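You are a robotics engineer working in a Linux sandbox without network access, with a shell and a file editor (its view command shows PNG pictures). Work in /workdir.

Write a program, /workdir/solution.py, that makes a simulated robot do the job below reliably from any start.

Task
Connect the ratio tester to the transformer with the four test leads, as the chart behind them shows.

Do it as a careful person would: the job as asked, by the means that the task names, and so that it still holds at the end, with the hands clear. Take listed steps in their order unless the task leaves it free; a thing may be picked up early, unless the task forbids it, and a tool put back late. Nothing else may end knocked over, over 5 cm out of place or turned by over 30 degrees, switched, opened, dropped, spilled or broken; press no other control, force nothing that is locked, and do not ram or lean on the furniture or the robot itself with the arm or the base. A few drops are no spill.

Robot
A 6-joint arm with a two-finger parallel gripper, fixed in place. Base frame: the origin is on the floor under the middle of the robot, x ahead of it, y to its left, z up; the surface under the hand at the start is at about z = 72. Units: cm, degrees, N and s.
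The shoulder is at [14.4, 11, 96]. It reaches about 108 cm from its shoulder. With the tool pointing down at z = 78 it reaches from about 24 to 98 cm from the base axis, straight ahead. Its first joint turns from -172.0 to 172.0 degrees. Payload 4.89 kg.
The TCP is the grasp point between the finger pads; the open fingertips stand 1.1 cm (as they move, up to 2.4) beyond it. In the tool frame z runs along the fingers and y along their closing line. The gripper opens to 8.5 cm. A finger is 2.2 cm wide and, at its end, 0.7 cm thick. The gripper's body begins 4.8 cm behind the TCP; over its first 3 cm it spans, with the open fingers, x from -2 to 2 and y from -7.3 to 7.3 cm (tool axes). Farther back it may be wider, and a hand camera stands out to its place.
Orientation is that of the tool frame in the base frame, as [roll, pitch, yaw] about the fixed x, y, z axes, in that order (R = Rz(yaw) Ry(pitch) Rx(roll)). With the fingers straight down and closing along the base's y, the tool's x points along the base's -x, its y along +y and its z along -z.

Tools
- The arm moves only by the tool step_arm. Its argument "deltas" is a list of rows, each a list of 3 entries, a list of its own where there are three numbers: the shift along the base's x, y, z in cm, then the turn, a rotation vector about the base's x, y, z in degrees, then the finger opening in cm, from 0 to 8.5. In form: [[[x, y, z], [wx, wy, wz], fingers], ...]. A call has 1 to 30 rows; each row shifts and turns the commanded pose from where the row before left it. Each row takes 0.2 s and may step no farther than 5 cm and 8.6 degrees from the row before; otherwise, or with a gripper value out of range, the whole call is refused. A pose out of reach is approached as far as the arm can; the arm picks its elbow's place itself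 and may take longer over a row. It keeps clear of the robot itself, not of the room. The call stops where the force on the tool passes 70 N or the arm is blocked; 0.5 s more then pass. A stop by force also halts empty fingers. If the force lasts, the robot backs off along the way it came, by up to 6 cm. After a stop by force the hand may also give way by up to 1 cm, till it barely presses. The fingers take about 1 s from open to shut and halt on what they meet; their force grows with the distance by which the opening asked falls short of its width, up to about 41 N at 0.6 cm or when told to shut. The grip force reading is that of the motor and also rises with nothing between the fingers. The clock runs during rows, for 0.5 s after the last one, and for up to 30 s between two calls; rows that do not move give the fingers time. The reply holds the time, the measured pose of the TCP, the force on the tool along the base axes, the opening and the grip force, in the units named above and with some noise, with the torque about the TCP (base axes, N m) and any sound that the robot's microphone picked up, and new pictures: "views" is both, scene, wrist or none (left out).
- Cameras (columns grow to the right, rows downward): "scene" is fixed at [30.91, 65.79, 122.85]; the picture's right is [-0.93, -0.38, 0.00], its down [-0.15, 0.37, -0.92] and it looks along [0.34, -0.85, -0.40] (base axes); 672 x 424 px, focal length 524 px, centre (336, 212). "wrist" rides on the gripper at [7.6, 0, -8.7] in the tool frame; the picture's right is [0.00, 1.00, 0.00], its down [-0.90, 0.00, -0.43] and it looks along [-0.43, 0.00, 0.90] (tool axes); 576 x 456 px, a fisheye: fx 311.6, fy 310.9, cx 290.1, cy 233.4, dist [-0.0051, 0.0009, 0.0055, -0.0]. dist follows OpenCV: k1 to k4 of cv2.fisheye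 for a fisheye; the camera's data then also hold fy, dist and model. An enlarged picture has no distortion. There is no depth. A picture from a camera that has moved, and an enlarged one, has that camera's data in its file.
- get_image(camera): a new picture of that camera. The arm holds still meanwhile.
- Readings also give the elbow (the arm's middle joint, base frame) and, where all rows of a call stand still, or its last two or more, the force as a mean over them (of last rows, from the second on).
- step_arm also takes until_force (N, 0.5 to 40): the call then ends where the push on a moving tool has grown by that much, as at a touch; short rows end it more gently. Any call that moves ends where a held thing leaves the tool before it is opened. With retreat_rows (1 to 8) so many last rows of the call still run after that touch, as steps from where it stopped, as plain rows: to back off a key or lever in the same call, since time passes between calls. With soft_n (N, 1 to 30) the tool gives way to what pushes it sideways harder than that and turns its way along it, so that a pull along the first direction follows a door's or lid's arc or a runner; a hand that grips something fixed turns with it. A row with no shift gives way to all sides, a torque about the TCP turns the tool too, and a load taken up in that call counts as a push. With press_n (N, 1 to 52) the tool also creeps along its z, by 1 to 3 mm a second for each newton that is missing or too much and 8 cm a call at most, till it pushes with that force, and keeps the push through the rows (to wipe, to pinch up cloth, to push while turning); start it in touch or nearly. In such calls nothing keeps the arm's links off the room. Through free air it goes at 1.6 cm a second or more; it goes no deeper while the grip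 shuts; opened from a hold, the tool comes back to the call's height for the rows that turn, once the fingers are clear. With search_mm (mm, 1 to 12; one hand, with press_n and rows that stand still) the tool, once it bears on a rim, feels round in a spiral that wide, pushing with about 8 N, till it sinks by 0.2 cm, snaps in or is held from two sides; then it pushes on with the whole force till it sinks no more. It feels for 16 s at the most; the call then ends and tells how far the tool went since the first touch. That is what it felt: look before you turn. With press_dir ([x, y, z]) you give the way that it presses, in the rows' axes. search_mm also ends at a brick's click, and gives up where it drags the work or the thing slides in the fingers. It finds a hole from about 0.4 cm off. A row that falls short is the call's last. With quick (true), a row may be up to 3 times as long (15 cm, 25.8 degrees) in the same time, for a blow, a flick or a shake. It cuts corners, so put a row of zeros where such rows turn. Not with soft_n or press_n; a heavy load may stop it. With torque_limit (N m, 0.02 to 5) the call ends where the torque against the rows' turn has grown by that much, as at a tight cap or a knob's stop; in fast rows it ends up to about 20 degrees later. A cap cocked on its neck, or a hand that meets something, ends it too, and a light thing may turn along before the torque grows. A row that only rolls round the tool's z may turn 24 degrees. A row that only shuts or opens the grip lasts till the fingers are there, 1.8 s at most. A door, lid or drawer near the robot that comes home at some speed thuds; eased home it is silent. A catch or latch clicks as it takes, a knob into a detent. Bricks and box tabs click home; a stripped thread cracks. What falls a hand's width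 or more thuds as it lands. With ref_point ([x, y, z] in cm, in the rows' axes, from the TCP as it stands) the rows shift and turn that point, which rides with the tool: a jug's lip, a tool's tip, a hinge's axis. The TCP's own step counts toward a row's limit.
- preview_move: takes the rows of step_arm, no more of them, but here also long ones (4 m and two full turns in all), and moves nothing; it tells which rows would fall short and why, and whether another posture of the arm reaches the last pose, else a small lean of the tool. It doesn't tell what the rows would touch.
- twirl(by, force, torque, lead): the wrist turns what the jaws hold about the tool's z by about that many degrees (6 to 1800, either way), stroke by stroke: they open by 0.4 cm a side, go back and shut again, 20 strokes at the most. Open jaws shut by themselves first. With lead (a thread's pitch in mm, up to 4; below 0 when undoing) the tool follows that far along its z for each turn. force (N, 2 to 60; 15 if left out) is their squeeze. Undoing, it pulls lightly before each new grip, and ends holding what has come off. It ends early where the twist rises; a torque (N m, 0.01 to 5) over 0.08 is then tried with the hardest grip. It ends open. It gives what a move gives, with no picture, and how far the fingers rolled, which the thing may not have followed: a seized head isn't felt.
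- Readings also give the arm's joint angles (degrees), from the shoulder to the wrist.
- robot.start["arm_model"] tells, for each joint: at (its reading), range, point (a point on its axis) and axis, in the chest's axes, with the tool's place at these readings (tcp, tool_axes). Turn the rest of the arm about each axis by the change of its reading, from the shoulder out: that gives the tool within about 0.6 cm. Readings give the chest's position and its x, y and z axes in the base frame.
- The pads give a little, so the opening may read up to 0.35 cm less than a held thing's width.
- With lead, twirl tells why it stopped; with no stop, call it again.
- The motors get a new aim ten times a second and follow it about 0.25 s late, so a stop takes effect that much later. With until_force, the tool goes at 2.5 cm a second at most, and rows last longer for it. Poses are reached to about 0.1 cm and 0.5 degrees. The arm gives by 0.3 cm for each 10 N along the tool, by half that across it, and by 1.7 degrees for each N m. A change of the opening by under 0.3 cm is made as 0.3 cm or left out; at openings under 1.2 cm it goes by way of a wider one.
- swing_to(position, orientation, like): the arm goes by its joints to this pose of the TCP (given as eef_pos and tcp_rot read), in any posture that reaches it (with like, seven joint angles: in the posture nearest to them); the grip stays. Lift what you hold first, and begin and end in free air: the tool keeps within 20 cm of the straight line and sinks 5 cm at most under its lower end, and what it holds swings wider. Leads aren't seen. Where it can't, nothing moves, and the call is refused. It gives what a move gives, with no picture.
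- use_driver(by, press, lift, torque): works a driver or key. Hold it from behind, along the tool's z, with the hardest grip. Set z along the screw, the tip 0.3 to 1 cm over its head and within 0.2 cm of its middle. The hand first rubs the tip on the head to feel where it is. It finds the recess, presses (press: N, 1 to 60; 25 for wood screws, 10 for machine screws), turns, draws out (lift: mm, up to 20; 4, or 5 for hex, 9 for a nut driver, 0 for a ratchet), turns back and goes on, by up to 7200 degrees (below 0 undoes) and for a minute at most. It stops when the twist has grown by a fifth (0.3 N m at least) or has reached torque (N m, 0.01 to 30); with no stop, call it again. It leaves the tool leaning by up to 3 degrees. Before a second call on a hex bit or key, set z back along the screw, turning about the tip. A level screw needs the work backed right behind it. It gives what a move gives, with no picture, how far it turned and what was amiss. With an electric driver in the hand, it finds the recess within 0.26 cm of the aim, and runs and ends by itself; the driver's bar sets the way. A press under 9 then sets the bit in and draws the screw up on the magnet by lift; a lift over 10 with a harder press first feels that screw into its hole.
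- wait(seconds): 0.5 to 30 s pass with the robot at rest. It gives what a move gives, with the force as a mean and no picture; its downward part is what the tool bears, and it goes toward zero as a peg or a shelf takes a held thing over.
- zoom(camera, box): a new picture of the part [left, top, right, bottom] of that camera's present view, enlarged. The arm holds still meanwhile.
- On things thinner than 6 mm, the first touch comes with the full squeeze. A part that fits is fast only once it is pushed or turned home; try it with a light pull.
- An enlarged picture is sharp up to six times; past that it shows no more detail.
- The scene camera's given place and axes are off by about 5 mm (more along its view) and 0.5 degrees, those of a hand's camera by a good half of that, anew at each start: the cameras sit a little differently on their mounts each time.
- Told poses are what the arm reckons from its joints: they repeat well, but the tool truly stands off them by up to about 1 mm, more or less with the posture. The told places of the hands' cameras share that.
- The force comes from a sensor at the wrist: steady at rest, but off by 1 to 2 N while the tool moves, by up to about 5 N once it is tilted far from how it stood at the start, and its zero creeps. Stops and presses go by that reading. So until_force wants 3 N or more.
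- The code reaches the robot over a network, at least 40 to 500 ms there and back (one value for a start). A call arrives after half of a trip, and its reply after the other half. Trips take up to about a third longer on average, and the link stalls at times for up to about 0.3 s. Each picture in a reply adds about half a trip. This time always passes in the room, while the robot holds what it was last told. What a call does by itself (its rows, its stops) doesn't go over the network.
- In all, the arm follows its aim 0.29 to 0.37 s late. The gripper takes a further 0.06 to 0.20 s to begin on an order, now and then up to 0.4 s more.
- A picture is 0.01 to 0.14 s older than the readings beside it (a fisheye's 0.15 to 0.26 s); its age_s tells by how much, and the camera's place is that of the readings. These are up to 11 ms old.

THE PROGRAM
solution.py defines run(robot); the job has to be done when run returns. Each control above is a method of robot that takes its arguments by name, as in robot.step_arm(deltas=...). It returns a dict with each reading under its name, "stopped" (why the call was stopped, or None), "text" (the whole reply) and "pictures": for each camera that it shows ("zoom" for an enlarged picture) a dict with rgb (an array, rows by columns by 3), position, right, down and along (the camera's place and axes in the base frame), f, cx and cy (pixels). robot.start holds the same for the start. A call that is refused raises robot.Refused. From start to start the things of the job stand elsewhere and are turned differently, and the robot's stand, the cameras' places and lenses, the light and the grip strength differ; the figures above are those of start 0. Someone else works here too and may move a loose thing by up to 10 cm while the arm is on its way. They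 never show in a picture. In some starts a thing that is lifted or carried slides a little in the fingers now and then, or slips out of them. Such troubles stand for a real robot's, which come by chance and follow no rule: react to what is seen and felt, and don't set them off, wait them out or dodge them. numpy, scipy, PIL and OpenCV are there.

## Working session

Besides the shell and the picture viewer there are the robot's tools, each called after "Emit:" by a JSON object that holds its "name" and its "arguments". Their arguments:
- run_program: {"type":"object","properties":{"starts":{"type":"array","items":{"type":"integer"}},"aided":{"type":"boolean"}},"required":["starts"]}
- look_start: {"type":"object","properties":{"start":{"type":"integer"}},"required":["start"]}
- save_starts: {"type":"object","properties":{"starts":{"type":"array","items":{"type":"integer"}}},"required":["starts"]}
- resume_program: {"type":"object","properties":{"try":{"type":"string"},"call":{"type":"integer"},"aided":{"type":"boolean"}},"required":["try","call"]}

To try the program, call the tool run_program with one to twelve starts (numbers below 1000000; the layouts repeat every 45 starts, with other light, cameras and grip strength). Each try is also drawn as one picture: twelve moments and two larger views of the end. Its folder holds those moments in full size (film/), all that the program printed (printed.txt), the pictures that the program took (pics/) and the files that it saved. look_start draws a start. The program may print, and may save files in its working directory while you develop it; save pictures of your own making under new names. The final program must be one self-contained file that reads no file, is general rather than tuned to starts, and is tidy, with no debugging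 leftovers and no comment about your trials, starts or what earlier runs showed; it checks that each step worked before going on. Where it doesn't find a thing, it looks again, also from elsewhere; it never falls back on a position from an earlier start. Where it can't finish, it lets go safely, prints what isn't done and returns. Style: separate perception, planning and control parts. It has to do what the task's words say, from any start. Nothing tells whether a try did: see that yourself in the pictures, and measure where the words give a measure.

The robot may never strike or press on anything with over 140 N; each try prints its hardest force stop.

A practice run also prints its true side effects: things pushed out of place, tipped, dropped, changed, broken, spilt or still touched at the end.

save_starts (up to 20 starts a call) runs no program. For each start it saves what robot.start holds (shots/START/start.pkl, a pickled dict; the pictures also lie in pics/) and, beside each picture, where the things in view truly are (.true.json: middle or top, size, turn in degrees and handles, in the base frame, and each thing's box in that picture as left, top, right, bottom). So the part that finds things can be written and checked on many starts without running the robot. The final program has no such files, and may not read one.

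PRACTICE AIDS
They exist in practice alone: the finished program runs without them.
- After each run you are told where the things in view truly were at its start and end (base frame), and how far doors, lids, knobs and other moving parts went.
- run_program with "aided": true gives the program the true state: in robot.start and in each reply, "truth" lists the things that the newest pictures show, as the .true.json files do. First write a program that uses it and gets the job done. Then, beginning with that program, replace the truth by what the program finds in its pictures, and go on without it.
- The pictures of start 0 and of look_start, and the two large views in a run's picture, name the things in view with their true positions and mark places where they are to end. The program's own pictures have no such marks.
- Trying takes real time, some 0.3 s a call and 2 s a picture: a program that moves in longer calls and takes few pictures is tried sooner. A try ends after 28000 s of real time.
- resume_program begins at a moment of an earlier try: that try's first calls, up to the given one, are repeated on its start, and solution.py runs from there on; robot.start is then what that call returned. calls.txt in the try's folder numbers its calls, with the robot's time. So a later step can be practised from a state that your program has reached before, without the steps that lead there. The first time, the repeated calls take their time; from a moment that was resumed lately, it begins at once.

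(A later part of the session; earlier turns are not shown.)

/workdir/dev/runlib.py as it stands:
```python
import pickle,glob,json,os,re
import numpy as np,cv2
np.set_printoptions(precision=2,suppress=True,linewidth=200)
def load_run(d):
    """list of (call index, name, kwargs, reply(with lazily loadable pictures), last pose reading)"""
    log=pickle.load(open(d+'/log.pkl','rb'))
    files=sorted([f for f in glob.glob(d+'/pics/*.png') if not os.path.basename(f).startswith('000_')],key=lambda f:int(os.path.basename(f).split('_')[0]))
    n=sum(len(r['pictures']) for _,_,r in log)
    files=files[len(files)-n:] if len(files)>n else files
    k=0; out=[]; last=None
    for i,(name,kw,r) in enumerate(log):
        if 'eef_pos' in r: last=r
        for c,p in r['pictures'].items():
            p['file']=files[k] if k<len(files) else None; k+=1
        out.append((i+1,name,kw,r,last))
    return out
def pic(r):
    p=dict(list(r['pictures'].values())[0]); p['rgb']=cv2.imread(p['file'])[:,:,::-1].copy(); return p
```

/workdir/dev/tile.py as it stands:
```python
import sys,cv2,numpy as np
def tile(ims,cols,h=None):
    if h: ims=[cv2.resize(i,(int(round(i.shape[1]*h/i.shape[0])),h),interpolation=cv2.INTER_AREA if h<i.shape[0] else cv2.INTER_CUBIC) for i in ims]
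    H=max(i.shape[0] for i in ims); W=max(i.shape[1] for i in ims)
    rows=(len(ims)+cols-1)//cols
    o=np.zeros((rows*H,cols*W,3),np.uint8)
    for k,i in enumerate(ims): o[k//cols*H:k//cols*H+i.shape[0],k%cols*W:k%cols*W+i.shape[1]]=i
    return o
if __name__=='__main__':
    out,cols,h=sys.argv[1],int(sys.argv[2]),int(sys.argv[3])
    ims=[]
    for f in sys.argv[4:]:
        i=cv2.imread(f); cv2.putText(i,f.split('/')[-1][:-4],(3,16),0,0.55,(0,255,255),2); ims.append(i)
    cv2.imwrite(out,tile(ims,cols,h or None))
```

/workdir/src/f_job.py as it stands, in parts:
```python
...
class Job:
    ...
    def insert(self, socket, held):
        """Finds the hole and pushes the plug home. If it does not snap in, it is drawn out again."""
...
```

Emit:
{"name": "run_program", "arguments": {"starts": [73,75,77,80,81,82,83,84,86,89,46,60]}}

```text
start 73: the program ran to its end; ended at 676 s after 345 calls; force stops 0; side effects: none; picture: runs/020_start73/film.png
truly, at the start (base frame, cm): red test lead middle [58.0, 10.8, 72.2]; red plug middle [70.2, 10.7, 72.6], turned -117.0 degrees; red plug middle [65.1, 0.8, 72.6], turned -117.0 degrees; black test lead middle [54.0, -10.1, 72.2]; black plug middle [64.6, -3.9, 72.6], turned -87.0 degrees; black plug middle [65.2, -15.1, 72.6], turned -87.0 degrees; yellow test lead middle [54.8, -36.2, 72.2]; yellow plug middle [63.5, -28.1, 72.6], turned -72.0 degrees; yellow plug middle [66.5, -38.9, 72.6], turned -77.0 degrees; blue test lead middle [56.7, -52.6, 72.2]; blue plug middle [68.5, -49.5, 72.6], turned -99.0 degrees; blue plug middle [66.0, -60.4, 72.6], turned -103.0 degrees
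truly, at the end (base frame, cm): red test lead middle [62.3, -19.2, 74.8]; red plug middle [72.2, -35.6, 77.5], turned -90.0 degrees; red plug middle [72.2, 1.0, 77.5], turned -90.0 degrees; black test lead middle [62.0, -15.8, 73.7]; black plug middle [72.2, -4.0, 77.5], turned -90.0 degrees; black plug middle [72.2, -27.0, 77.5], turned -90.0 degrees; yellow test lead middle [63.3, -27.5, 74.8]; yellow plug middle [72.2, -9.0, 77.5], turned -90.0 degrees; yellow plug middle [72.2, -45.7, 77.5], turned -90.0 degrees; blue test lead middle [61.9, -27.2, 76.6]; blue plug middle [72.2, -41.4, 77.5], turned -90.0 degrees; blue plug middle [72.2, -14.0, 77.5], turned -90.0 degrees
All four leads are connected.
events: STEP 9, -> park 1, CARRY 1

start 75: the program ran to its end; ended at 462 s after 314 calls; force stops 0; side effects: none; picture: runs/020_start75/film.png
truly, at the start (base frame, cm): red test lead middle [48.1, 7.1, 72.2]; red plug middle [59.8, 10.6, 72.6], turned -100.0 degrees; red plug middle [57.8, -0.4, 72.6], turned -100.0 degrees; black test lead middle [51.0, -13.1, 72.2]; black plug middle [60.3, -5.2, 72.6], turned -77.0 degrees; black plug middle [62.8, -16.1, 72.6], turned -76.0 degrees; yellow test lead middle [46.4, -23.8, 72.3]; yellow plug middle [58.7, -24.1, 72.7], turned -118.0 degrees; yellow plug middle [53.1, -34.0, 72.6], turned -119.0 degrees; blue test lead middle [48.9, -51.9, 72.2]; blue plug middle [56.2, -42.0, 72.6], turned -64.0 degrees; blue plug middle [61.2, -52.1, 72.6], turned -64.0 degrees
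truly, at the end (base frame, cm): red test lead middle [58.0, -19.2, 75.7]; red plug middle [67.2, -35.6, 77.5], turned -90.0 degrees; red plug middle [67.2, 1.0, 77.5], turned -90.0 degrees; black test lead middle [58.3, -14.1, 73.7]; black plug middle [67.2, -4.0, 77.5], turned -90.0 degrees; black plug middle [67.2, -27.0, 77.5], turned -90.0 degrees; yellow test lead middle [58.1, -28.8, 74.2]; yellow plug middle [67.2, -9.0, 77.5], turned -89.0 degrees; yellow plug middle [67.2, -45.7, 77.5], turned -91.0 degrees; blue test lead middle [56.8, -25.3, 74.7]; blue plug middle [67.2, -41.4, 77.5], turned -90.0 degrees; blue plug middle [67.2, -14.0, 77.5], turned -90.0 degrees
All four leads are connected.
events: STEP 8, SEARCH 1

start 77: the program ran to its end; ended at 556 s after 367 calls; force stops 0; side effects: none; picture: runs/020_start77/film.png
truly, at the start (base frame, cm): red test lead middle [45.5, 9.4, 72.2]; red plug middle [57.6, 11.0, 72.6], turned -109.0 degrees; red plug middle [53.9, 0.5, 72.6], turned -109.0 degrees; black test lead middle [42.5, -13.1, 72.2]; black plug middle [51.7, -5.0, 72.6], turned -76.0 degrees; black plug middle [54.5, -15.8, 72.6], turned -76.0 degrees; yellow test lead middle [47.0, -28.4, 72.2]; yellow plug middle [58.3, -23.7, 72.6], turned -95.0 degrees; yellow plug middle [57.4, -34.9, 72.6], turned -95.0 degrees; blue test lead middle [46.6, -51.7, 72.2]; blue plug middle [54.9, -42.7, 72.6], turned -70.0 degrees; blue plug middle [58.7, -53.2, 72.6], turned -70.0 degrees
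truly, at the end (base frame, cm): red test lead middle [52.3, -14.3, 74.9]; red plug middle [62.2, -30.6, 77.5], turned -90.0 degrees; red plug middle [62.2, 6.0, 77.5], turned -90.0 degrees; black test lead middle [52.0, -10.8, 73.7]; black plug middle [62.2, 1.0, 77.5], turned -90.0 degrees; black plug middle [62.2, -22.0, 77.5], turned -90.0 degrees; yellow test lead middle [53.2, -22.8, 74.8]; yellow plug middle [62.2, -4.0, 77.5], turned -90.0 degrees; yellow plug middle [62.2, -40.7, 77.5], turned -90.0 degrees; blue test lead middle [51.5, -22.0, 76.6]; blue plug middle [62.2, -36.4, 77.5], turned -90.0 degrees; blue plug middle [62.2, -9.0, 77.5], turned -90.0 degrees
All four leads are connected.
events: STEP 10, -> park 2

start 80: the program ran to its end; ended at 653 s after 393 calls; force stops 0; side effects: none; picture: runs/020_start80/film.png
truly, at the start (base frame, cm): red test lead middle [39.4, 4.4, 72.2]; red plug middle [49.3, 11.6, 72.6], turned -81.0 degrees; red plug middle [51.1, 0.5, 72.6], turned -81.0 degrees; black test lead middle [39.1, -11.9, 72.2]; black plug middle [49.2, -5.0, 72.6], turned -83.0 degrees; black plug middle [50.6, -16.1, 72.6], turned -83.0 degrees; yellow test lead middle [40.0, -31.8, 72.5]; yellow plug middle [51.9, -22.2, 72.6], turned -79.0 degrees; yellow plug middle [53.9, -33.2, 72.6], turned -79.0 degrees; blue test lead middle [34.7, -36.2, 72.2]; blue plug middle [46.9, -36.3, 72.6], turned -118.0 degrees; blue plug middle [41.7, -46.2, 72.6], turned -118.0 degrees
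truly, at the end (base frame, cm): red test lead middle [47.0, -13.7, 75.1]; red plug middle [57.2, -30.6, 77.5], turned -90.0 degrees; red plug middle [57.2, 6.0, 77.5], turned -90.0 degrees; black test lead middle [47.1, -10.7, 73.7]; black plug middle [57.2, 1.0, 77.5], turned -90.0 degrees; black plug middle [57.2, -22.0, 77.5], turned -90.0 degrees; yellow test lead middle [45.1, -24.2, 74.1]; yellow plug middle [57.2, -4.0, 77.5], turned -90.0 degrees; yellow plug middle [57.2, -40.7, 77.5], turned -90.0 degrees; blue test lead middle [46.4, -22.9, 74.7]; blue plug middle [57.2, -9.0, 77.5], turned -90.0 degrees; blue plug middle [57.2, -36.4, 77.5], turned -90.0 degrees
All four leads are connected.
events: STEP 13, -> park 3, COVERED 4, COMB 4, SEARCH 1

start 81: the program ran to its end; ended at 610 s after 368 calls; force stops 0; side effects: none; picture: runs/020_start81/film.png
truly, at the start (base frame, cm): red test lead middle [55.8, 19.3, 72.2]; red plug middle [68.0, 17.7, 72.6], turned -125.0 degrees; red plug middle [61.6, 8.5, 72.6], turned -125.0 degrees; black test lead middle [55.2, -14.9, 72.3]; black plug middle [62.6, -5.0, 72.6], turned -65.0 degrees; black plug middle [67.4, -15.2, 72.6], turned -63.0 degrees; yellow test lead middle [49.4, -24.1, 72.3]; yellow plug middle [60.1, -17.4, 72.7], turned -83.0 degrees; yellow plug middle [60.5, -28.8, 72.6], turned -87.0 degrees; blue test lead middle [54.5, -41.3, 72.2]; blue plug middle [66.7, -41.5, 72.6], turned -118.0 degrees; blue plug middle [61.4, -51.4, 72.6], turned -118.0 degrees
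truly, at the end (base frame, cm): red test lead middle [62.1, -14.0, 75.0]; red plug middle [72.2, -30.6, 77.5], turned -90.0 degrees; red plug middle [72.2, 6.0, 77.5], turned -90.0 degrees; black test lead middle [60.9, -11.8, 74.0]; black plug middle [72.2, 1.0, 77.5], turned -90.0 degrees; black plug middle [72.2, -22.0, 77.5], turned -90.0 degrees; yellow test lead middle [62.6, -22.9, 74.6]; yellow plug middle [72.2, -4.0, 77.5], turned -89.0 degrees; yellow plug middle [72.2, -40.7, 77.5], turned -90.0 degrees; blue test lead middle [61.5, -20.5, 74.4]; blue plug middle [72.2, -36.4, 77.5], turned -90.0 degrees; blue plug middle [72.2, -9.0, 77.5], turned -90.0 degrees
solution.py:232: RuntimeWarning: overflow encountered in scalar multiply
  return (index + 0.5 * (after - before) / (2 * at - before - after + 1e-9)
All four leads are connected.
events: STEP 12, -> park 2, COVERED 6, COMB 6

start 82: the program ran to its end; ended at 533 s after 330 calls; force stops 0; side effects: none; picture: runs/020_start82/film.png
truly, at the start (base frame, cm): red test lead middle [48.9, 12.4, 72.2]; red plug middle [60.9, 9.9, 72.6], turned -129.0 degrees; red plug middle [53.9, 1.2, 72.6], turned -129.0 degrees; black test lead middle [47.7, -12.8, 72.2]; black plug middle [58.8, -7.8, 72.6], turned -93.0 degrees; black plug middle [58.2, -19.0, 72.6], turned -93.0 degrees; yellow test lead middle [39.7, -25.1, 72.3]; yellow plug middle [51.7, -25.2, 72.6], turned -116.0 degrees; yellow plug middle [46.8, -35.2, 72.6], turned -119.0 degrees; blue test lead middle [43.8, -55.7, 72.2]; blue plug middle [53.6, -48.3, 72.6], turned -80.0 degrees; blue plug middle [55.5, -59.3, 72.6], turned -80.0 degrees
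truly, at the end (base frame, cm): red test lead middle [52.9, -19.3, 75.7]; red plug middle [62.2, -35.6, 77.5], turned -90.0 degrees; red plug middle [62.2, 1.0, 77.5], turned -90.0 degrees; black test lead middle [53.4, -14.1, 73.7]; black plug middle [62.2, -4.0, 77.5], turned -90.0 degrees; black plug middle [62.2, -27.0, 77.5], turned -90.0 degrees; yellow test lead middle [53.2, -28.8, 74.3]; yellow plug middle [62.2, -9.0, 77.5], turned -90.0 degrees; yellow plug middle [62.2, -45.7, 77.5], turned -90.0 degrees; blue test lead middle [51.9, -25.4, 74.7]; blue plug middle [62.2, -41.4, 77.5], turned -90.0 degrees; blue plug middle [62.2, -14.0, 77.5], turned -90.0 degrees
All four leads are connected.
events: STEP 8

start 83: the program ran to its end; ended at 587 s after 367 calls; force stops 0; side effects: none; picture: runs/020_start83/film.png
truly, at the start (base frame, cm): red test lead middle [47.5, 15.5, 72.2]; red plug middle [59.7, 17.1, 72.6], turned -110.0 degrees; red plug middle [55.9, 6.5, 72.6], turned -110.0 degrees; black test lead middle [42.2, -4.0, 72.2]; black plug middle [53.9, -0.3, 72.6], turned -99.0 degrees; black plug middle [52.1, -11.3, 72.6], turned -99.0 degrees; yellow test lead middle [42.4, -22.8, 72.2]; yellow plug middle [53.5, -17.7, 72.6], turned -93.0 degrees; yellow plug middle [52.9, -28.9, 72.6], turned -93.0 degrees; blue test lead middle [47.2, -43.2, 72.2]; blue plug middle [57.8, -37.0, 72.6], turned -87.0 degrees; blue plug middle [58.4, -48.2, 72.6], turned -87.0 degrees
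truly, at the end (base frame, cm): red test lead middle [52.1, -8.8, 75.0]; red plug middle [62.2, -25.6, 77.5], turned -90.0 degrees; red plug middle [62.2, 11.0, 77.5], turned -90.0 degrees; black test lead middle [53.5, -4.2, 73.8]; black plug middle [62.2, 6.0, 77.5], turned -90.0 degrees; black plug middle [62.2, -17.0, 77.5], turned -90.0 degrees; yellow test lead middle [52.1, -18.1, 73.8]; yellow plug middle [62.2, 1.0, 77.5], turned -90.0 degrees; yellow plug middle [62.2, -35.7, 77.5], turned -90.0 degrees; blue test lead middle [51.8, -15.5, 74.8]; blue plug middle [62.2, -31.4, 77.5], turned -90.0 degrees; blue plug middle [62.2, -4.0, 77.5], turned -90.0 degrees
All four leads are connected.
events: STEP 10, -> park 2

start 84: the program ran to its end; ended at 623 s after 388 calls; force stops 0; side effects: none; picture: runs/020_start84/film.png
truly, at the start (base frame, cm): red test lead middle [62.5, 15.5, 72.2]; red plug middle [74.7, 13.9, 72.6], turned -125.0 degrees; red plug middle [68.2, 4.7, 72.6], turned -125.0 degrees; black test lead middle [46.7, -23.0, 72.2]; black plug middle [55.3, -14.2, 72.6], turned -72.0 degrees; black plug middle [58.8, -24.9, 72.6], turned -72.0 degrees; yellow test lead middle [44.9, -39.3, 72.3]; yellow plug middle [52.4, -29.9, 72.6], turned -64.0 degrees; yellow plug middle [57.3, -40.2, 72.7], turned -66.0 degrees; blue test lead middle [49.8, -49.5, 72.2]; blue plug middle [62.1, -48.4, 72.6], turned -111.0 degrees; blue plug middle [57.7, -58.7, 72.6], turned -113.0 degrees
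truly, at the end (base frame, cm): red test lead middle [57.3, -24.0, 74.9]; red plug middle [67.2, -40.6, 77.5], turned -90.0 degrees; red plug middle [67.2, -4.0, 77.5], turned -90.0 degrees; black test lead middle [57.1, -20.7, 73.7]; black plug middle [67.2, -9.0, 77.5], turned -90.0 degrees; black plug middle [67.2, -32.0, 77.5], turned -90.0 degrees; yellow test lead middle [57.9, -33.0, 74.8]; yellow plug middle [67.2, -14.0, 77.5], turned -90.0 degrees; yellow plug middle [67.2, -50.7, 77.5], turned -90.0 degrees; blue test lead middle [56.5, -30.8, 74.7]; blue plug middle [67.2, -46.4, 77.5], turned -90.0 degrees; blue plug middle [67.2, -19.0, 77.5], turned -90.0 degrees
All four leads are connected.
events: STEP 10, -> park 1,   PULL 1, COVERED 1, COMB 1

start 86: the program ran to its end; ended at 514 s after 330 calls; force stops 0; side effects: none; picture: runs/020_start86/film.png
truly, at the start (base frame, cm): red test lead middle [40.8, 9.5, 72.2]; red plug middle [54.0, 10.6, 72.6], turned -109.0 degrees; red plug middle [48.2, 2.9, 72.6], turned -100.0 degrees; black test lead middle [42.0, -7.3, 72.2]; black plug middle [54.3, -5.7, 72.6], turned -103.0 degrees; black plug middle [49.5, -15.6, 72.6], turned -114.0 degrees; yellow test lead middle [45.4, -30.8, 72.2]; yellow plug middle [55.5, -23.9, 72.6], turned -83.0 degrees; yellow plug middle [56.9, -35.0, 72.6], turned -83.0 degrees; blue test lead middle [40.9, -48.6, 72.2]; blue plug middle [50.4, -40.9, 72.6], turned -78.0 degrees; blue plug middle [52.7, -51.9, 72.6], turned -78.0 degrees
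truly, at the end (base frame, cm): red test lead middle [52.2, -19.2, 75.0]; red plug middle [62.2, -35.6, 77.5], turned -90.0 degrees; red plug middle [62.2, 1.0, 77.5], turned -90.0 degrees; black test lead middle [52.1, -15.5, 73.7]; black plug middle [62.2, -4.0, 77.5], turned -90.0 degrees; black plug middle [62.2, -27.0, 77.5], turned -90.0 degrees; yellow test lead middle [53.5, -27.8, 74.0]; yellow plug middle [62.2, -9.0, 77.5], turned -90.0 degrees; yellow plug middle [62.2, -45.7, 77.5], turned -90.0 degrees; blue test lead middle [51.5, -25.9, 74.8]; blue plug middle [62.2, -41.4, 77.5], turned -90.0 degrees; blue plug middle [62.2, -14.0, 77.5], turned -90.0 degrees
All four leads are connected.
events: STEP 9, -> park 1

start 89: the program ran to its end; ended at 512 s after 336 calls; force stops 0; side effects: none; picture: runs/020_start89/film.png
truly, at the start (base frame, cm): red test lead middle [49.4, 12.5, 72.2]; red plug middle [61.2, 15.8, 72.6], turned -101.0 degrees; red plug middle [59.0, 4.9, 72.6], turned -101.0 degrees; black test lead middle [46.6, -6.2, 72.2]; black plug middle [58.7, -4.7, 72.6], turned -110.0 degrees; black plug middle [54.8, -15.2, 72.6], turned -110.0 degrees; yellow test lead middle [51.6, -26.0, 72.2]; yellow plug middle [63.5, -23.4, 72.6], turned -105.0 degrees; yellow plug middle [60.6, -34.2, 72.6], turned -105.0 degrees; blue test lead middle [49.6, -54.0, 72.2]; blue plug middle [57.8, -45.0, 72.6], turned -70.0 degrees; blue plug middle [61.7, -55.5, 72.6], turned -70.0 degrees
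truly, at the end (base frame, cm): red test lead middle [57.4, -19.2, 75.0]; red plug middle [67.2, -35.6, 77.5], turned -90.0 degrees; red plug middle [67.2, 1.0, 77.5], turned -90.0 degrees; black test lead middle [57.2, -15.7, 73.7]; black plug middle [67.2, -4.0, 77.5], turned -90.0 degrees; black plug middle [67.2, -27.0, 77.5], turned -90.0 degrees; yellow test lead middle [58.5, -27.9, 74.0]; yellow plug middle [67.2, -9.0, 77.5], turned -90.0 degrees; yellow plug middle [67.2, -45.7, 77.5], turned -90.0 degrees; blue test lead middle [56.8, -26.0, 74.7]; blue plug middle [67.2, -41.4, 77.5], turned -90.0 degrees; blue plug middle [67.2, -14.0, 77.5], turned -90.0 degrees
All four leads are connected.
events: STEP 8

start 46: the program ran to its end; ended at 533 s after 346 calls; force stops 0; side effects: none; picture: runs/020_start46/film.png
truly, at the start (base frame, cm): red test lead middle [57.3, -15.2, 72.3]; red plug middle [69.0, -11.5, 72.6], turned -100.0 degrees; red plug middle [67.0, -22.7, 72.7], turned -99.0 degrees; black test lead middle [54.6, -23.3, 72.3]; black plug middle [65.6, -17.9, 72.7], turned -91.0 degrees; black plug middle [65.4, -29.1, 72.6], turned -91.0 degrees; yellow test lead middle [56.8, -45.0, 72.2]; yellow plug middle [66.2, -37.2, 72.6], turned -78.0 degrees; yellow plug middle [68.6, -48.1, 72.6], turned -78.0 degrees; blue test lead middle [52.9, -65.6, 72.2]; blue plug middle [62.3, -57.8, 72.6], turned -78.0 degrees; blue plug middle [64.7, -68.8, 72.6], turned -78.0 degrees
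truly, at the end (base frame, cm): red test lead middle [62.4, -26.0, 73.9]; red plug middle [72.2, -9.0, 77.5], turned -90.0 degrees; red plug middle [72.2, -45.6, 77.5], turned -90.0 degrees; black test lead middle [62.0, -25.7, 73.7]; black plug middle [72.2, -14.0, 77.5], turned -90.0 degrees; black plug middle [72.2, -37.0, 77.5], turned -90.0 degrees; yellow test lead middle [62.9, -36.9, 74.7]; yellow plug middle [72.2, -19.0, 77.5], turned -90.0 degrees; yellow plug middle [72.2, -55.7, 77.5], turned -90.0 degrees; blue test lead middle [62.0, -37.5, 75.8]; blue plug middle [72.2, -51.4, 77.5], turned -90.0 degrees; blue plug middle [72.2, -24.0, 77.5], turned -90.0 degrees
All four leads are connected.
events: STEP 9, -> park 1

start 60: the program ran to its end; ended at 589 s after 376 calls; force stops 0; side effects: none; picture: runs/020_start60/film.png
truly, at the start (base frame, cm): red test lead middle [57.1, 12.3, 72.2]; red plug middle [66.3, 20.5, 72.6], turned -75.0 degrees; red plug middle [69.1, 9.6, 72.6], turned -75.0 degrees; black test lead middle [44.4, -15.6, 72.3]; black plug middle [55.1, -9.8, 72.6], turned -89.0 degrees; black plug middle [55.4, -21.0, 72.6], turned -89.0 degrees; yellow test lead middle [34.7, -20.5, 72.1]; yellow plug middle [45.3, -14.3, 72.6], turned -87.0 degrees; yellow plug middle [45.9, -25.5, 72.6], turned -87.0 degrees; blue test lead middle [45.5, -47.3, 72.2]; blue plug middle [57.6, -49.2, 72.6], turned -126.0 degrees; blue plug middle [51.0, -58.2, 72.6], turned -126.0 degrees
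truly, at the end (base frame, cm): red test lead middle [52.2, -18.9, 74.9]; red plug middle [62.2, -35.6, 77.5], turned -90.0 degrees; red plug middle [62.2, 1.0, 77.5], turned -90.0 degrees; black test lead middle [52.0, -15.5, 73.7]; black plug middle [62.2, -4.0, 77.5], turned -90.0 degrees; black plug middle [62.2, -27.0, 77.5], turned -90.0 degrees; yellow test lead middle [53.3, -27.5, 73.8]; yellow plug middle [62.2, -9.0, 77.5], turned -90.0 degrees; yellow plug middle [62.2, -45.7, 77.5], turned -90.0 degrees; blue test lead middle [51.5, -25.7, 74.6]; blue plug middle [62.2, -41.4, 77.5], turned -90.0 degrees; blue plug middle [62.2, -14.0, 77.5], turned -90.0 degrees
All four leads are connected.
events: STEP 10,   PULL 2
```

```bash
cd /workdir && for s in 81 80; do echo == $s; grep -E "STEP|COMB|inspect|pregrasp|grasp|SEARCH|hole|PULL|put down" runs/020_start$s/notes.txt | sed 's/  */ /g; s/err -//' | cut -c1-130; done; grep -B6 -A8 CARRY runs/020_start73/notes.txt | sed 's/  */ /g' | cut -c1-170; cat dev/zs.py
```

```text
== 81
[33] STEP red [-12.07 2.7 ] -34 -> H1
[36] inspect 0.96  clear 9.49 cover 0.0 
[40] pregrasp 1.0 [-0.01 0. 0.01] 
[43] grasp -0.01 1.28 43.0
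[46] hole 0.98 [0. 0. 0.02] True
[66] STEP black [-11.08 -11.09] 28 -> H2
[69] inspect 0.94  clear 8.65 cover 0.0 
[73] pregrasp 0.98 [ 0.1 -0.01 -0.05] 
[76] grasp -0.04 1.28 42.6
[79] hole 0.98 [ 0. 0.01 -0. ] True
[100] STEP blue [ -6.92 -47.5 ] -30 -> SECONDARY 0
[103] inspect 0.97  clear 4.35 cover 0.0 
[107] pregrasp 1.0 [-0.02 0.01 -0. ] 
[110] grasp 0.01 1.28 43.0
[113] hole 0.98 [0. 0.01 0.01] True
[133] STEP yellow [-13.23 -34.88] 2 -> SECONDARY 12
[136] inspect 0.98  clear 9.58 cover 0.0 
[140] pregrasp 1.0 [-0.01 -0.02 0. ] 
[143] grasp -0.07 1.28 43.3
[146] hole 0.98 [0. 0.01 0.02] True
[166] STEP yellow [-13.46 -23.23] 6 -> X1
[169] inspect 0.96  clear 11.85 cover 0.77 COVERED
[172] COMB [-4.23 -2.8 1.54] 0.05
[175] pregrasp 0.0 [0.1 0.01 0. ] 
[179] STEP yellow [-17.11 -22.75] 30 -> park
[182] inspect 0.99  clear 14.37 cover 1.39 COVERED
[185] COMB [-4.23 -2.8 1.54] -0.02
[188] pregrasp 0.0 [ 0.07 -0.01 0. ] 
[192] STEP yellow [-20.92 -23.98] 46 -> park
[195] inspect 0.98  clear 16.51 cover 1.38 COVERED
[198] COMB [-4.23 -2.8 1.54] -0.06
[201] pregrasp 0.0 [0.18 0.02 0. ] 
[205] STEP black [-18.95 -19.5 ] 72 -> PRIMARY 0
[208] inspect 0.85  clear 12.76 cover 0.16 COVERED
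[211] COMB [-4.23 -0. 1.54] 0.05
[214] pregrasp 0.0 [-0.22 0.04 -0. ] 
[218] STEP black [-18.77 -21.43] 77 -> PRIMARY 0
[221] inspect 0.89  clear 12.4 cover 0.15 COVERED
[224] COMB [-4.23 -2.8 1.54] -0.03
[227] pregrasp 0.89 [-0.29 -0.12 -0.03] 
[230] grasp 0.03 1.28 42.7
[233] hole 0.98 [0. 0.02 0. ] True
[251] STEP yellow [-13.82 -26.55] 50 -> X1
[254] inspect 0.99  clear 6.23 cover 1.45 COVERED
[257] COMB [-4.23 -2.8 1.54] -0.04
[260] pregrasp 1.0 [0.13 0.03 0. ] 
[263] grasp 0.03 1.28 42.9
[266] hole 0.98 [0. 0.02 0.01] True
[283] STEP red [-5.69 11.96] -36 -> PRIMARY 230
[286] inspect 0.96  clear 7.3 cover 0.0 
[290] pregrasp 1.0 [ 0. -0.02 0.01] 
[293] grasp 0.03 1.28 43.3
[296] hole 0.98 [0. 0.02 0. ] True
[313] STEP blue [-12.23 -57.3 ] -29 -> X2
[316] inspect 0.97  clear 6.92 cover 0.0 
[320] pregrasp 1.0 [-0.02 0.01 -0.01] 
[323] grasp 0.03 1.28 43.1
[326] hole 0.97 [ 0. 0.01 -0.01] True
== 80
[33] STEP red [-7.55 -5.48] 10 -> H1
[36] inspect 0.99  clear 5.62 cover 0.0 
[40] pregrasp 1.0 [-0.04 -0.02 0.01] 
[43] grasp -0.03 1.29 36.7
[46] hole 0.97 [ 0. 0.06 -0. ] True
[67] STEP blue [-11.69 -42.19] -29 -> SECONDARY 0
[70] inspect 0.96  clear 9.27 cover 0.95 COVERED
[73] COMB [-4.23 0. 1.54] 0.02
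[76] pregrasp 0.0 [-0.59 0.24 -0. ] 
[83] STEP black [ -9.43 -11.05] 7 -> H2
[86] inspect 0.94  clear 7.53 cover 0.0 
[90] pregrasp 0.98 [ 0.04 -0.03 -0.05] 
[93] grasp -0.03 1.29 36.5
[96] hole 0.97 [0. 0.05 0.01] True
[117] STEP yellow [ -6.7 -28.33] 9 -> park
[120] inspect 0.99  clear 5.14 cover 0.0 
[124] pregrasp 1.0 [-0.03 0. -0.01] 
[127] grasp -0.03 1.33 37.4
[129] put down [ -5.5 -32.26] [-0.02 0.03 -0. ] 1.29
[134] STEP black [ -8.01 -22.14] 8 -> PRIMARY 0
[137] inspect 0.92  clear 6.65 cover 0.0 
[141] pregrasp 0.99 [ 0.05 -0.03 -0.05] 
[144] grasp -0.08 1.29 36.7
[147] hole 0.98 [0. 0.03 0.01] True
[164] STEP blue [-14.45 -40.62] -32 -> SECONDARY 0
[167] inspect 0.97  clear 9.61 cover 1.03 COVERED
[170] COMB [-4.23 -0. 1.54] -0.01
[173] pregrasp 0.0 [-0.53 0.28 -0. ] 
[180] STEP blue [-17.2 -38.77] -35 -> park
[183] inspect 0.95  clear 10.94 cover 0.97 COVERED
[186] COMB [-4.23 0. 1.54] -0.02
[189] pregrasp 0.0 [-0.96 -0.06 0. ] 
[196] STEP blue [-20.03 -36.8 ] -35 -> park
[199] inspect 0.95  clear 13.05 cover 0.93 COVERED
[202] COMB [-4.23 -0. 1.54] -0.02
[205] pregrasp 0.0 [-0.73 -0.14 0. ] 
[212] STEP yellow [-16.02 -34.32] -4 -> SECONDARY 12
[215] inspect 0.97  clear 11.96 cover 0.0 
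[219] pregrasp 1.0 [ 0.01 -0.01 0.01] 
[222] grasp 0.04 1.29 36.6
[225] hole 0.98 [ 0. 0.06 -0. ] True
[245] STEP yellow [ -5.62 -32.26] -9 -> X1
[248] inspect 0.99  clear 1.14 cover 0.02 
[252] pregrasp 1.0 [-0.03 0.02 0. ] 
[255] grasp -0.04 1.29 37.0
[258] hole 0.97 [0. 0.04 0.02] True
[275] STEP blue [-16.95 -52.04] -29 -> SECONDARY 0
[278] inspect 0.98  clear 10.68 cover 0.0 
[282] pregrasp 1.0 [-0.02 0.01 -0. ] 
[285] grasp -0.02 1.29 37.0
[288] hole 0.97 [0. 0.04 0.01] True
[308] STEP blue [-21.96 -32. ] -5 -> X2
[311] inspect 0.93  clear 17.28 cover 0.0 
[315] pregrasp 1.0 [-0.03 0.01 -0.01] 
[318] grasp 0.0 1.33 37.0
[321] hole 0.97 [ 0. 0.05 -0.02] True
[324] SEARCH [ 1.23 -0.01 -0.02] [ 0.3 -0.5 1.2]
[338] STEP red [-9.28 5.64] 8 -> PRIMARY 230
[341] inspect 0.97  clear 5.18 cover 0.0 
[345] pregrasp 1.0 [-0.04 0.02 0.01] 
[348] grasp 0.01 1.29 36.9
[351] hole 0.97 [ 0. 0.03 -0.01] True
[100] gap fit black 1.0 -0.12
[111] seen yellow(-10,-29|19)1.00 yellow(-7,-40|13)0.99 black(-8,-16|1)0.98 blue(-5,-50|-10)0.98 red(-3,10|-28)0.97 blue(-8,-61|-13)0.96
[111] STEP yellow [-10.19 -29.17] 19 -> park
[114] inspect 0.98 err - clear 8.2 cover 0.0 
[118] pregrasp 1.0 [0.02 0.03 0.01] err -
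[121] grasp -0.02 1.28 41.2
[122] CARRY stopped in row 6: the held thing left the tool; the commanded pose is now the measured one 0.0 [0.5 0.9 0.9] [-1.65 0.06 6.31]
[122] put down [ -5.5 -32.24] [-1.65 0.06 8.31] 0.0
[130] seen yellow(-6,-32|-2)1.00 yellow(-7,-40|14)0.99 blue(-5,-50|-10)0.98 black(-9,-16|4)0.98 red(-3,10|-25)0.96 blue(-8,-61|-14)0.95
[130] STEP black [ -8.53 -16.13] 4 -> PRIMARY 0
[133] inspect 0.93 err - clear 6.81 cover 0.0 
[137] pregrasp 0.98 [ 0.1 0.03 -0.05] err -
[140] grasp -0.08 1.28 42.0
[143] firm fit 1.0 [0. 0.12 0.01] False
[143] held fit 1.0 [-0.2 0.12 2.29] 20.15 err -
import sys; sys.path.insert(0,'dev')
from runlib import *
from tile import tile
d=sys.argv[1]; idx=[int(a) for a in sys.argv[2:]]; ims=[]
for i,n,k,r,l in load_run(d):
    if i in idx:
        im=pic(r)['rgb'][:,:,::-1].copy(); cv2.putText(im,str(i),(3,22),0,0.8,(0,255,255),2); ims.append(im)
cv2.imwrite('dev/out/a.png',tile(ims,4,380))
```

```bash
cd /workdir && python dev/zs.py runs/020_start81 169 175 182 188 195 201 208 214 221 227 254 260 && cp dev/out/a.png dev/out/b.png && python dev/zs.py runs/020_start80 70 76 167 173 183 189 199 205 
```

```text
(no output)
```

View /workdir/dev/out/b.png

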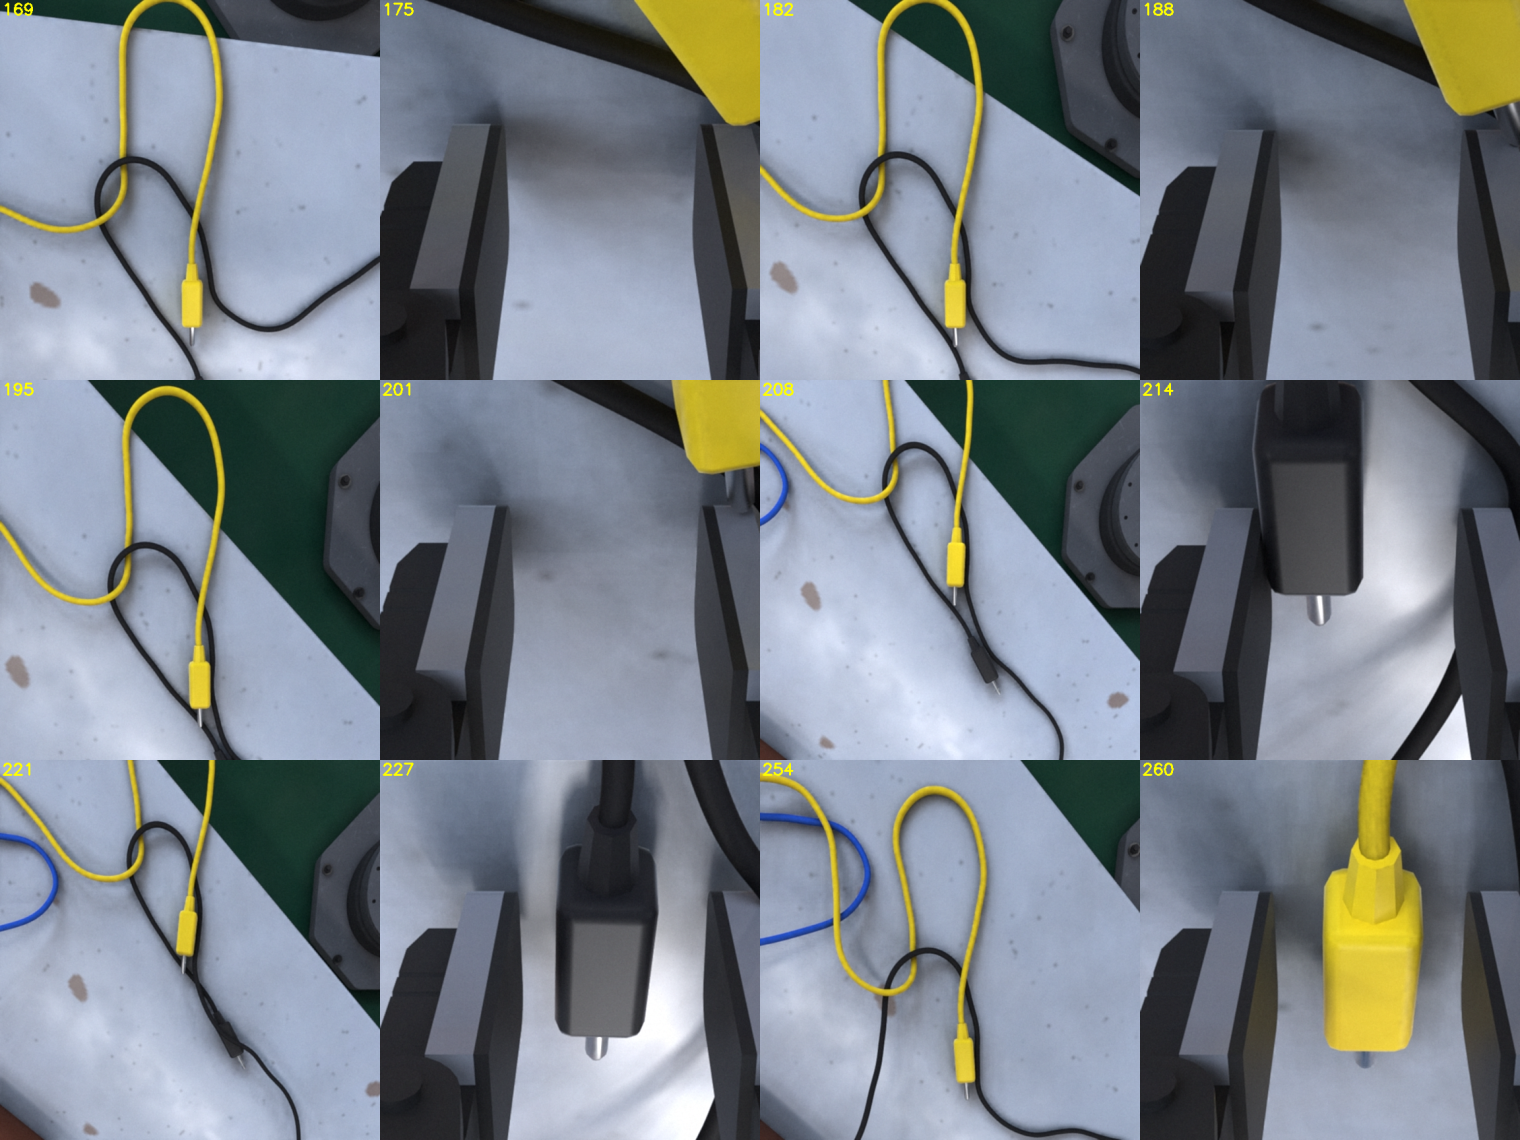

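View /workdir/dev/out/a.png

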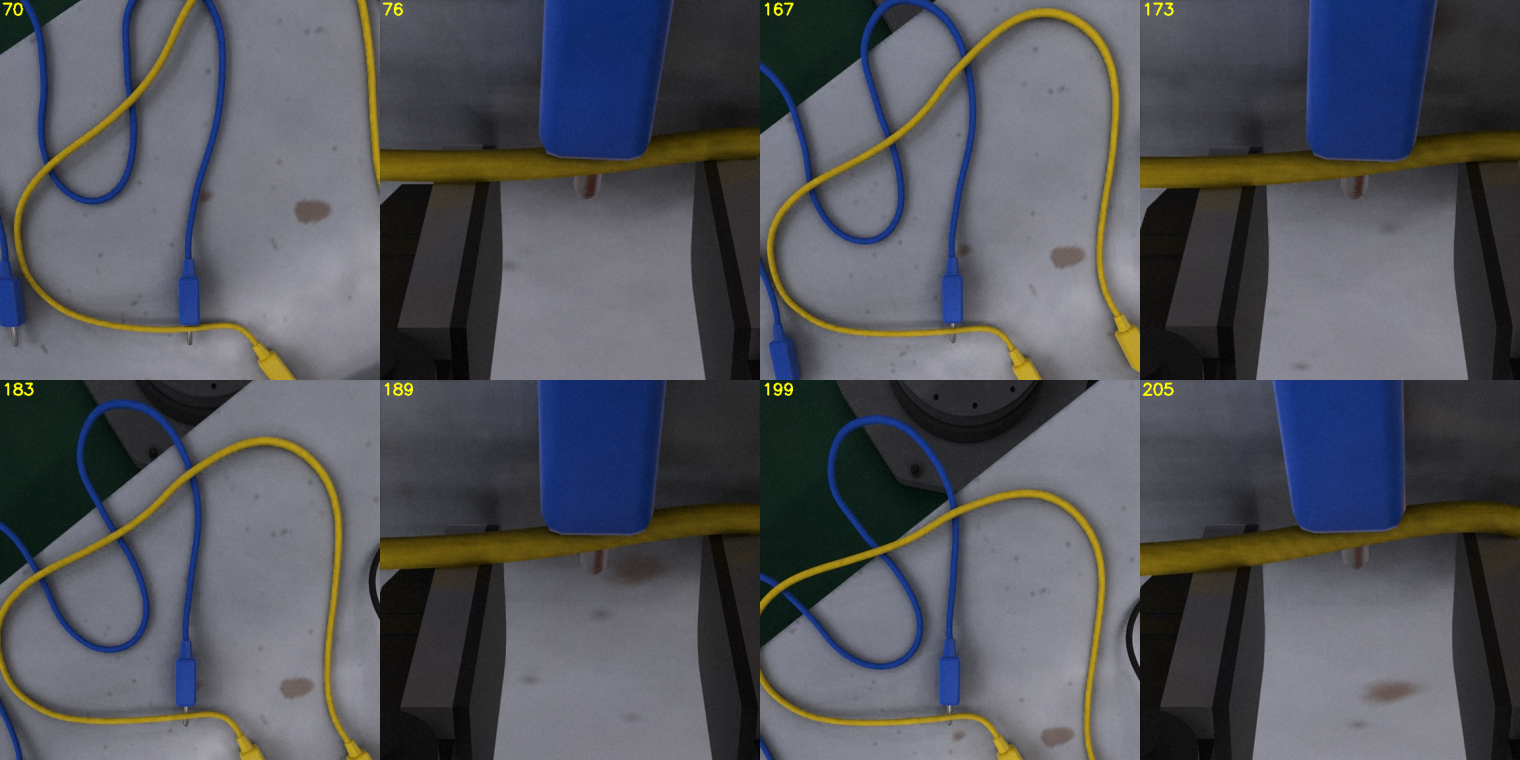

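```bash
cd /workdir && grep -H -A2 -E "COVERED" runs/018_*/notes.txt runs/020_start84/notes.txt | sed 's/  */ /g; s/err -//' | cut -c1-130; grep -B2 -A1 COMB runs/018_start9/notes.txt; grep -E "STEP|inspect|grasp" runs/017_start17/notes.txt | grep -A3 "SECONDARY 12"| cut -c1-150
cat > dev/multi.py <<'E'
import sys; sys.path.insert(0,'dev')
from runlib import *
from tile import tile
ims=[]
for a in sys.argv[1:]:
    d,idx=a.split(':'); idx=[int(x) for x in idx.split(',')]
    for i,n,k,r,l in load_run('runs/'+d):
        if i in idx and r:
            im=pic(r)['rgb'][:,:,::-1].copy(); cv2.putText(im,d+':'+str(i),(3,22),0,0.8,(0,255,255),2); ims.append(im)
cv2.imwrite('dev/out/a.png',tile(ims,4,380))
E
```

```text
runs/018_start17/notes.txt:[137] inspect 0.82  clear 9.25 cover 0.96 COVERED
runs/018_start17/notes.txt-[140] COMB [-4.23 -0. 1.54] 0.16
runs/018_start17/notes.txt-[143] pregrasp 1.0 [0.03 0.01 0.01] 
--
runs/018_start20/notes.txt:[189] inspect 0.96  clear 9.83 cover 0.31 COVERED
runs/018_start20/notes.txt-[192] COMB [-4.23 0. 1.54] -0.0
runs/018_start20/notes.txt-[195] pregrasp 1.0 [ 0.1 -0.01 0.02] 
--
runs/020_start84/notes.txt:[229] inspect 0.94  clear 7.19 cover 1.16 COVERED
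runs/020_start84/notes.txt-[232] COMB [-4.23 -2.8 1.54] 0.03
runs/020_start84/notes.txt-[235] pregrasp 1.0 [ 0.05 -0.02 0. ] 
[301] STEP black [ -5.27 -20.95] 20 -> PRIMARY 0
[304]   inspect 0.95 err - clear 3.12 cover 0.0 
[307]   COMB [-1.88 -0.    0.68] -0.02
[310]   pregrasp 0.98 [ 0.17 -0.   -0.06] err -
[127] STEP yellow [-12.61 -37.39] -18 -> SECONDARY 12
[130]   inspect 0.8 err - clear 9.23 beside 0.3 
[134]   pregrasp 0.73 [0.   0.02 0.01] err - 
[137]   grasp 0.04 1.29 33.0
```

```bash
cd /workdir && python dev/multi.py 017_start17:130,134,140 018_start17:137,143 018_start20:189,195 020_start84:229,235 018_start9:304,310; grep -B8 -A3 "COMB" runs/018_start9/notes.txt | cut -c1-150 | head -3;  grep -E "STEP|PULL" runs/018_start9/notes.txt | cut -c1-100
```

```text
[284]     hole 0.97 [0.   0.02 0.01] True
[286]     in [ 0.61  0.   -0.02] [-4.6  1.5 -0.2]
[292]     push 6 [-25.5   4.1   3.1] snap
[36] STEP red [-11.54  -0.46] -14 -> H1
[72] STEP black [-11.1  -10.32] 27 -> H2
[108] STEP yellow [ -7.49 -14.9 ] 3 -> X1
[143] STEP yellow [ -7.12 -26.18] 2 -> SECONDARY 12
[176] STEP black [ -4.44 -20.54] 51 -> free
[184]   PULL [ -7.58 -24.58  74.34] [ 0.   -0.02  0.6 ] 0.0 [-0.4 -0.1  0.2] [-5.46  3.95  1.5 ]
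[192] STEP black [ -4.21 -20.67] 50 -> free
[200]   PULL [-16.05 -26.87  74.34] [-0.01  0.03  0.23] 0.18 [ 0.3 -0.4  0.5] [-5.03  6.17  1.5 ]
[209] STEP blue [ -8.48 -51.72] 25 -> SECONDARY 0
[242] STEP blue [ -3.66 -61.64] 6 -> X2
[271] STEP red [-8.81 10.46] -14 -> PRIMARY 230
[301] STEP black [ -5.27 -20.95] 20 -> PRIMARY 0
```

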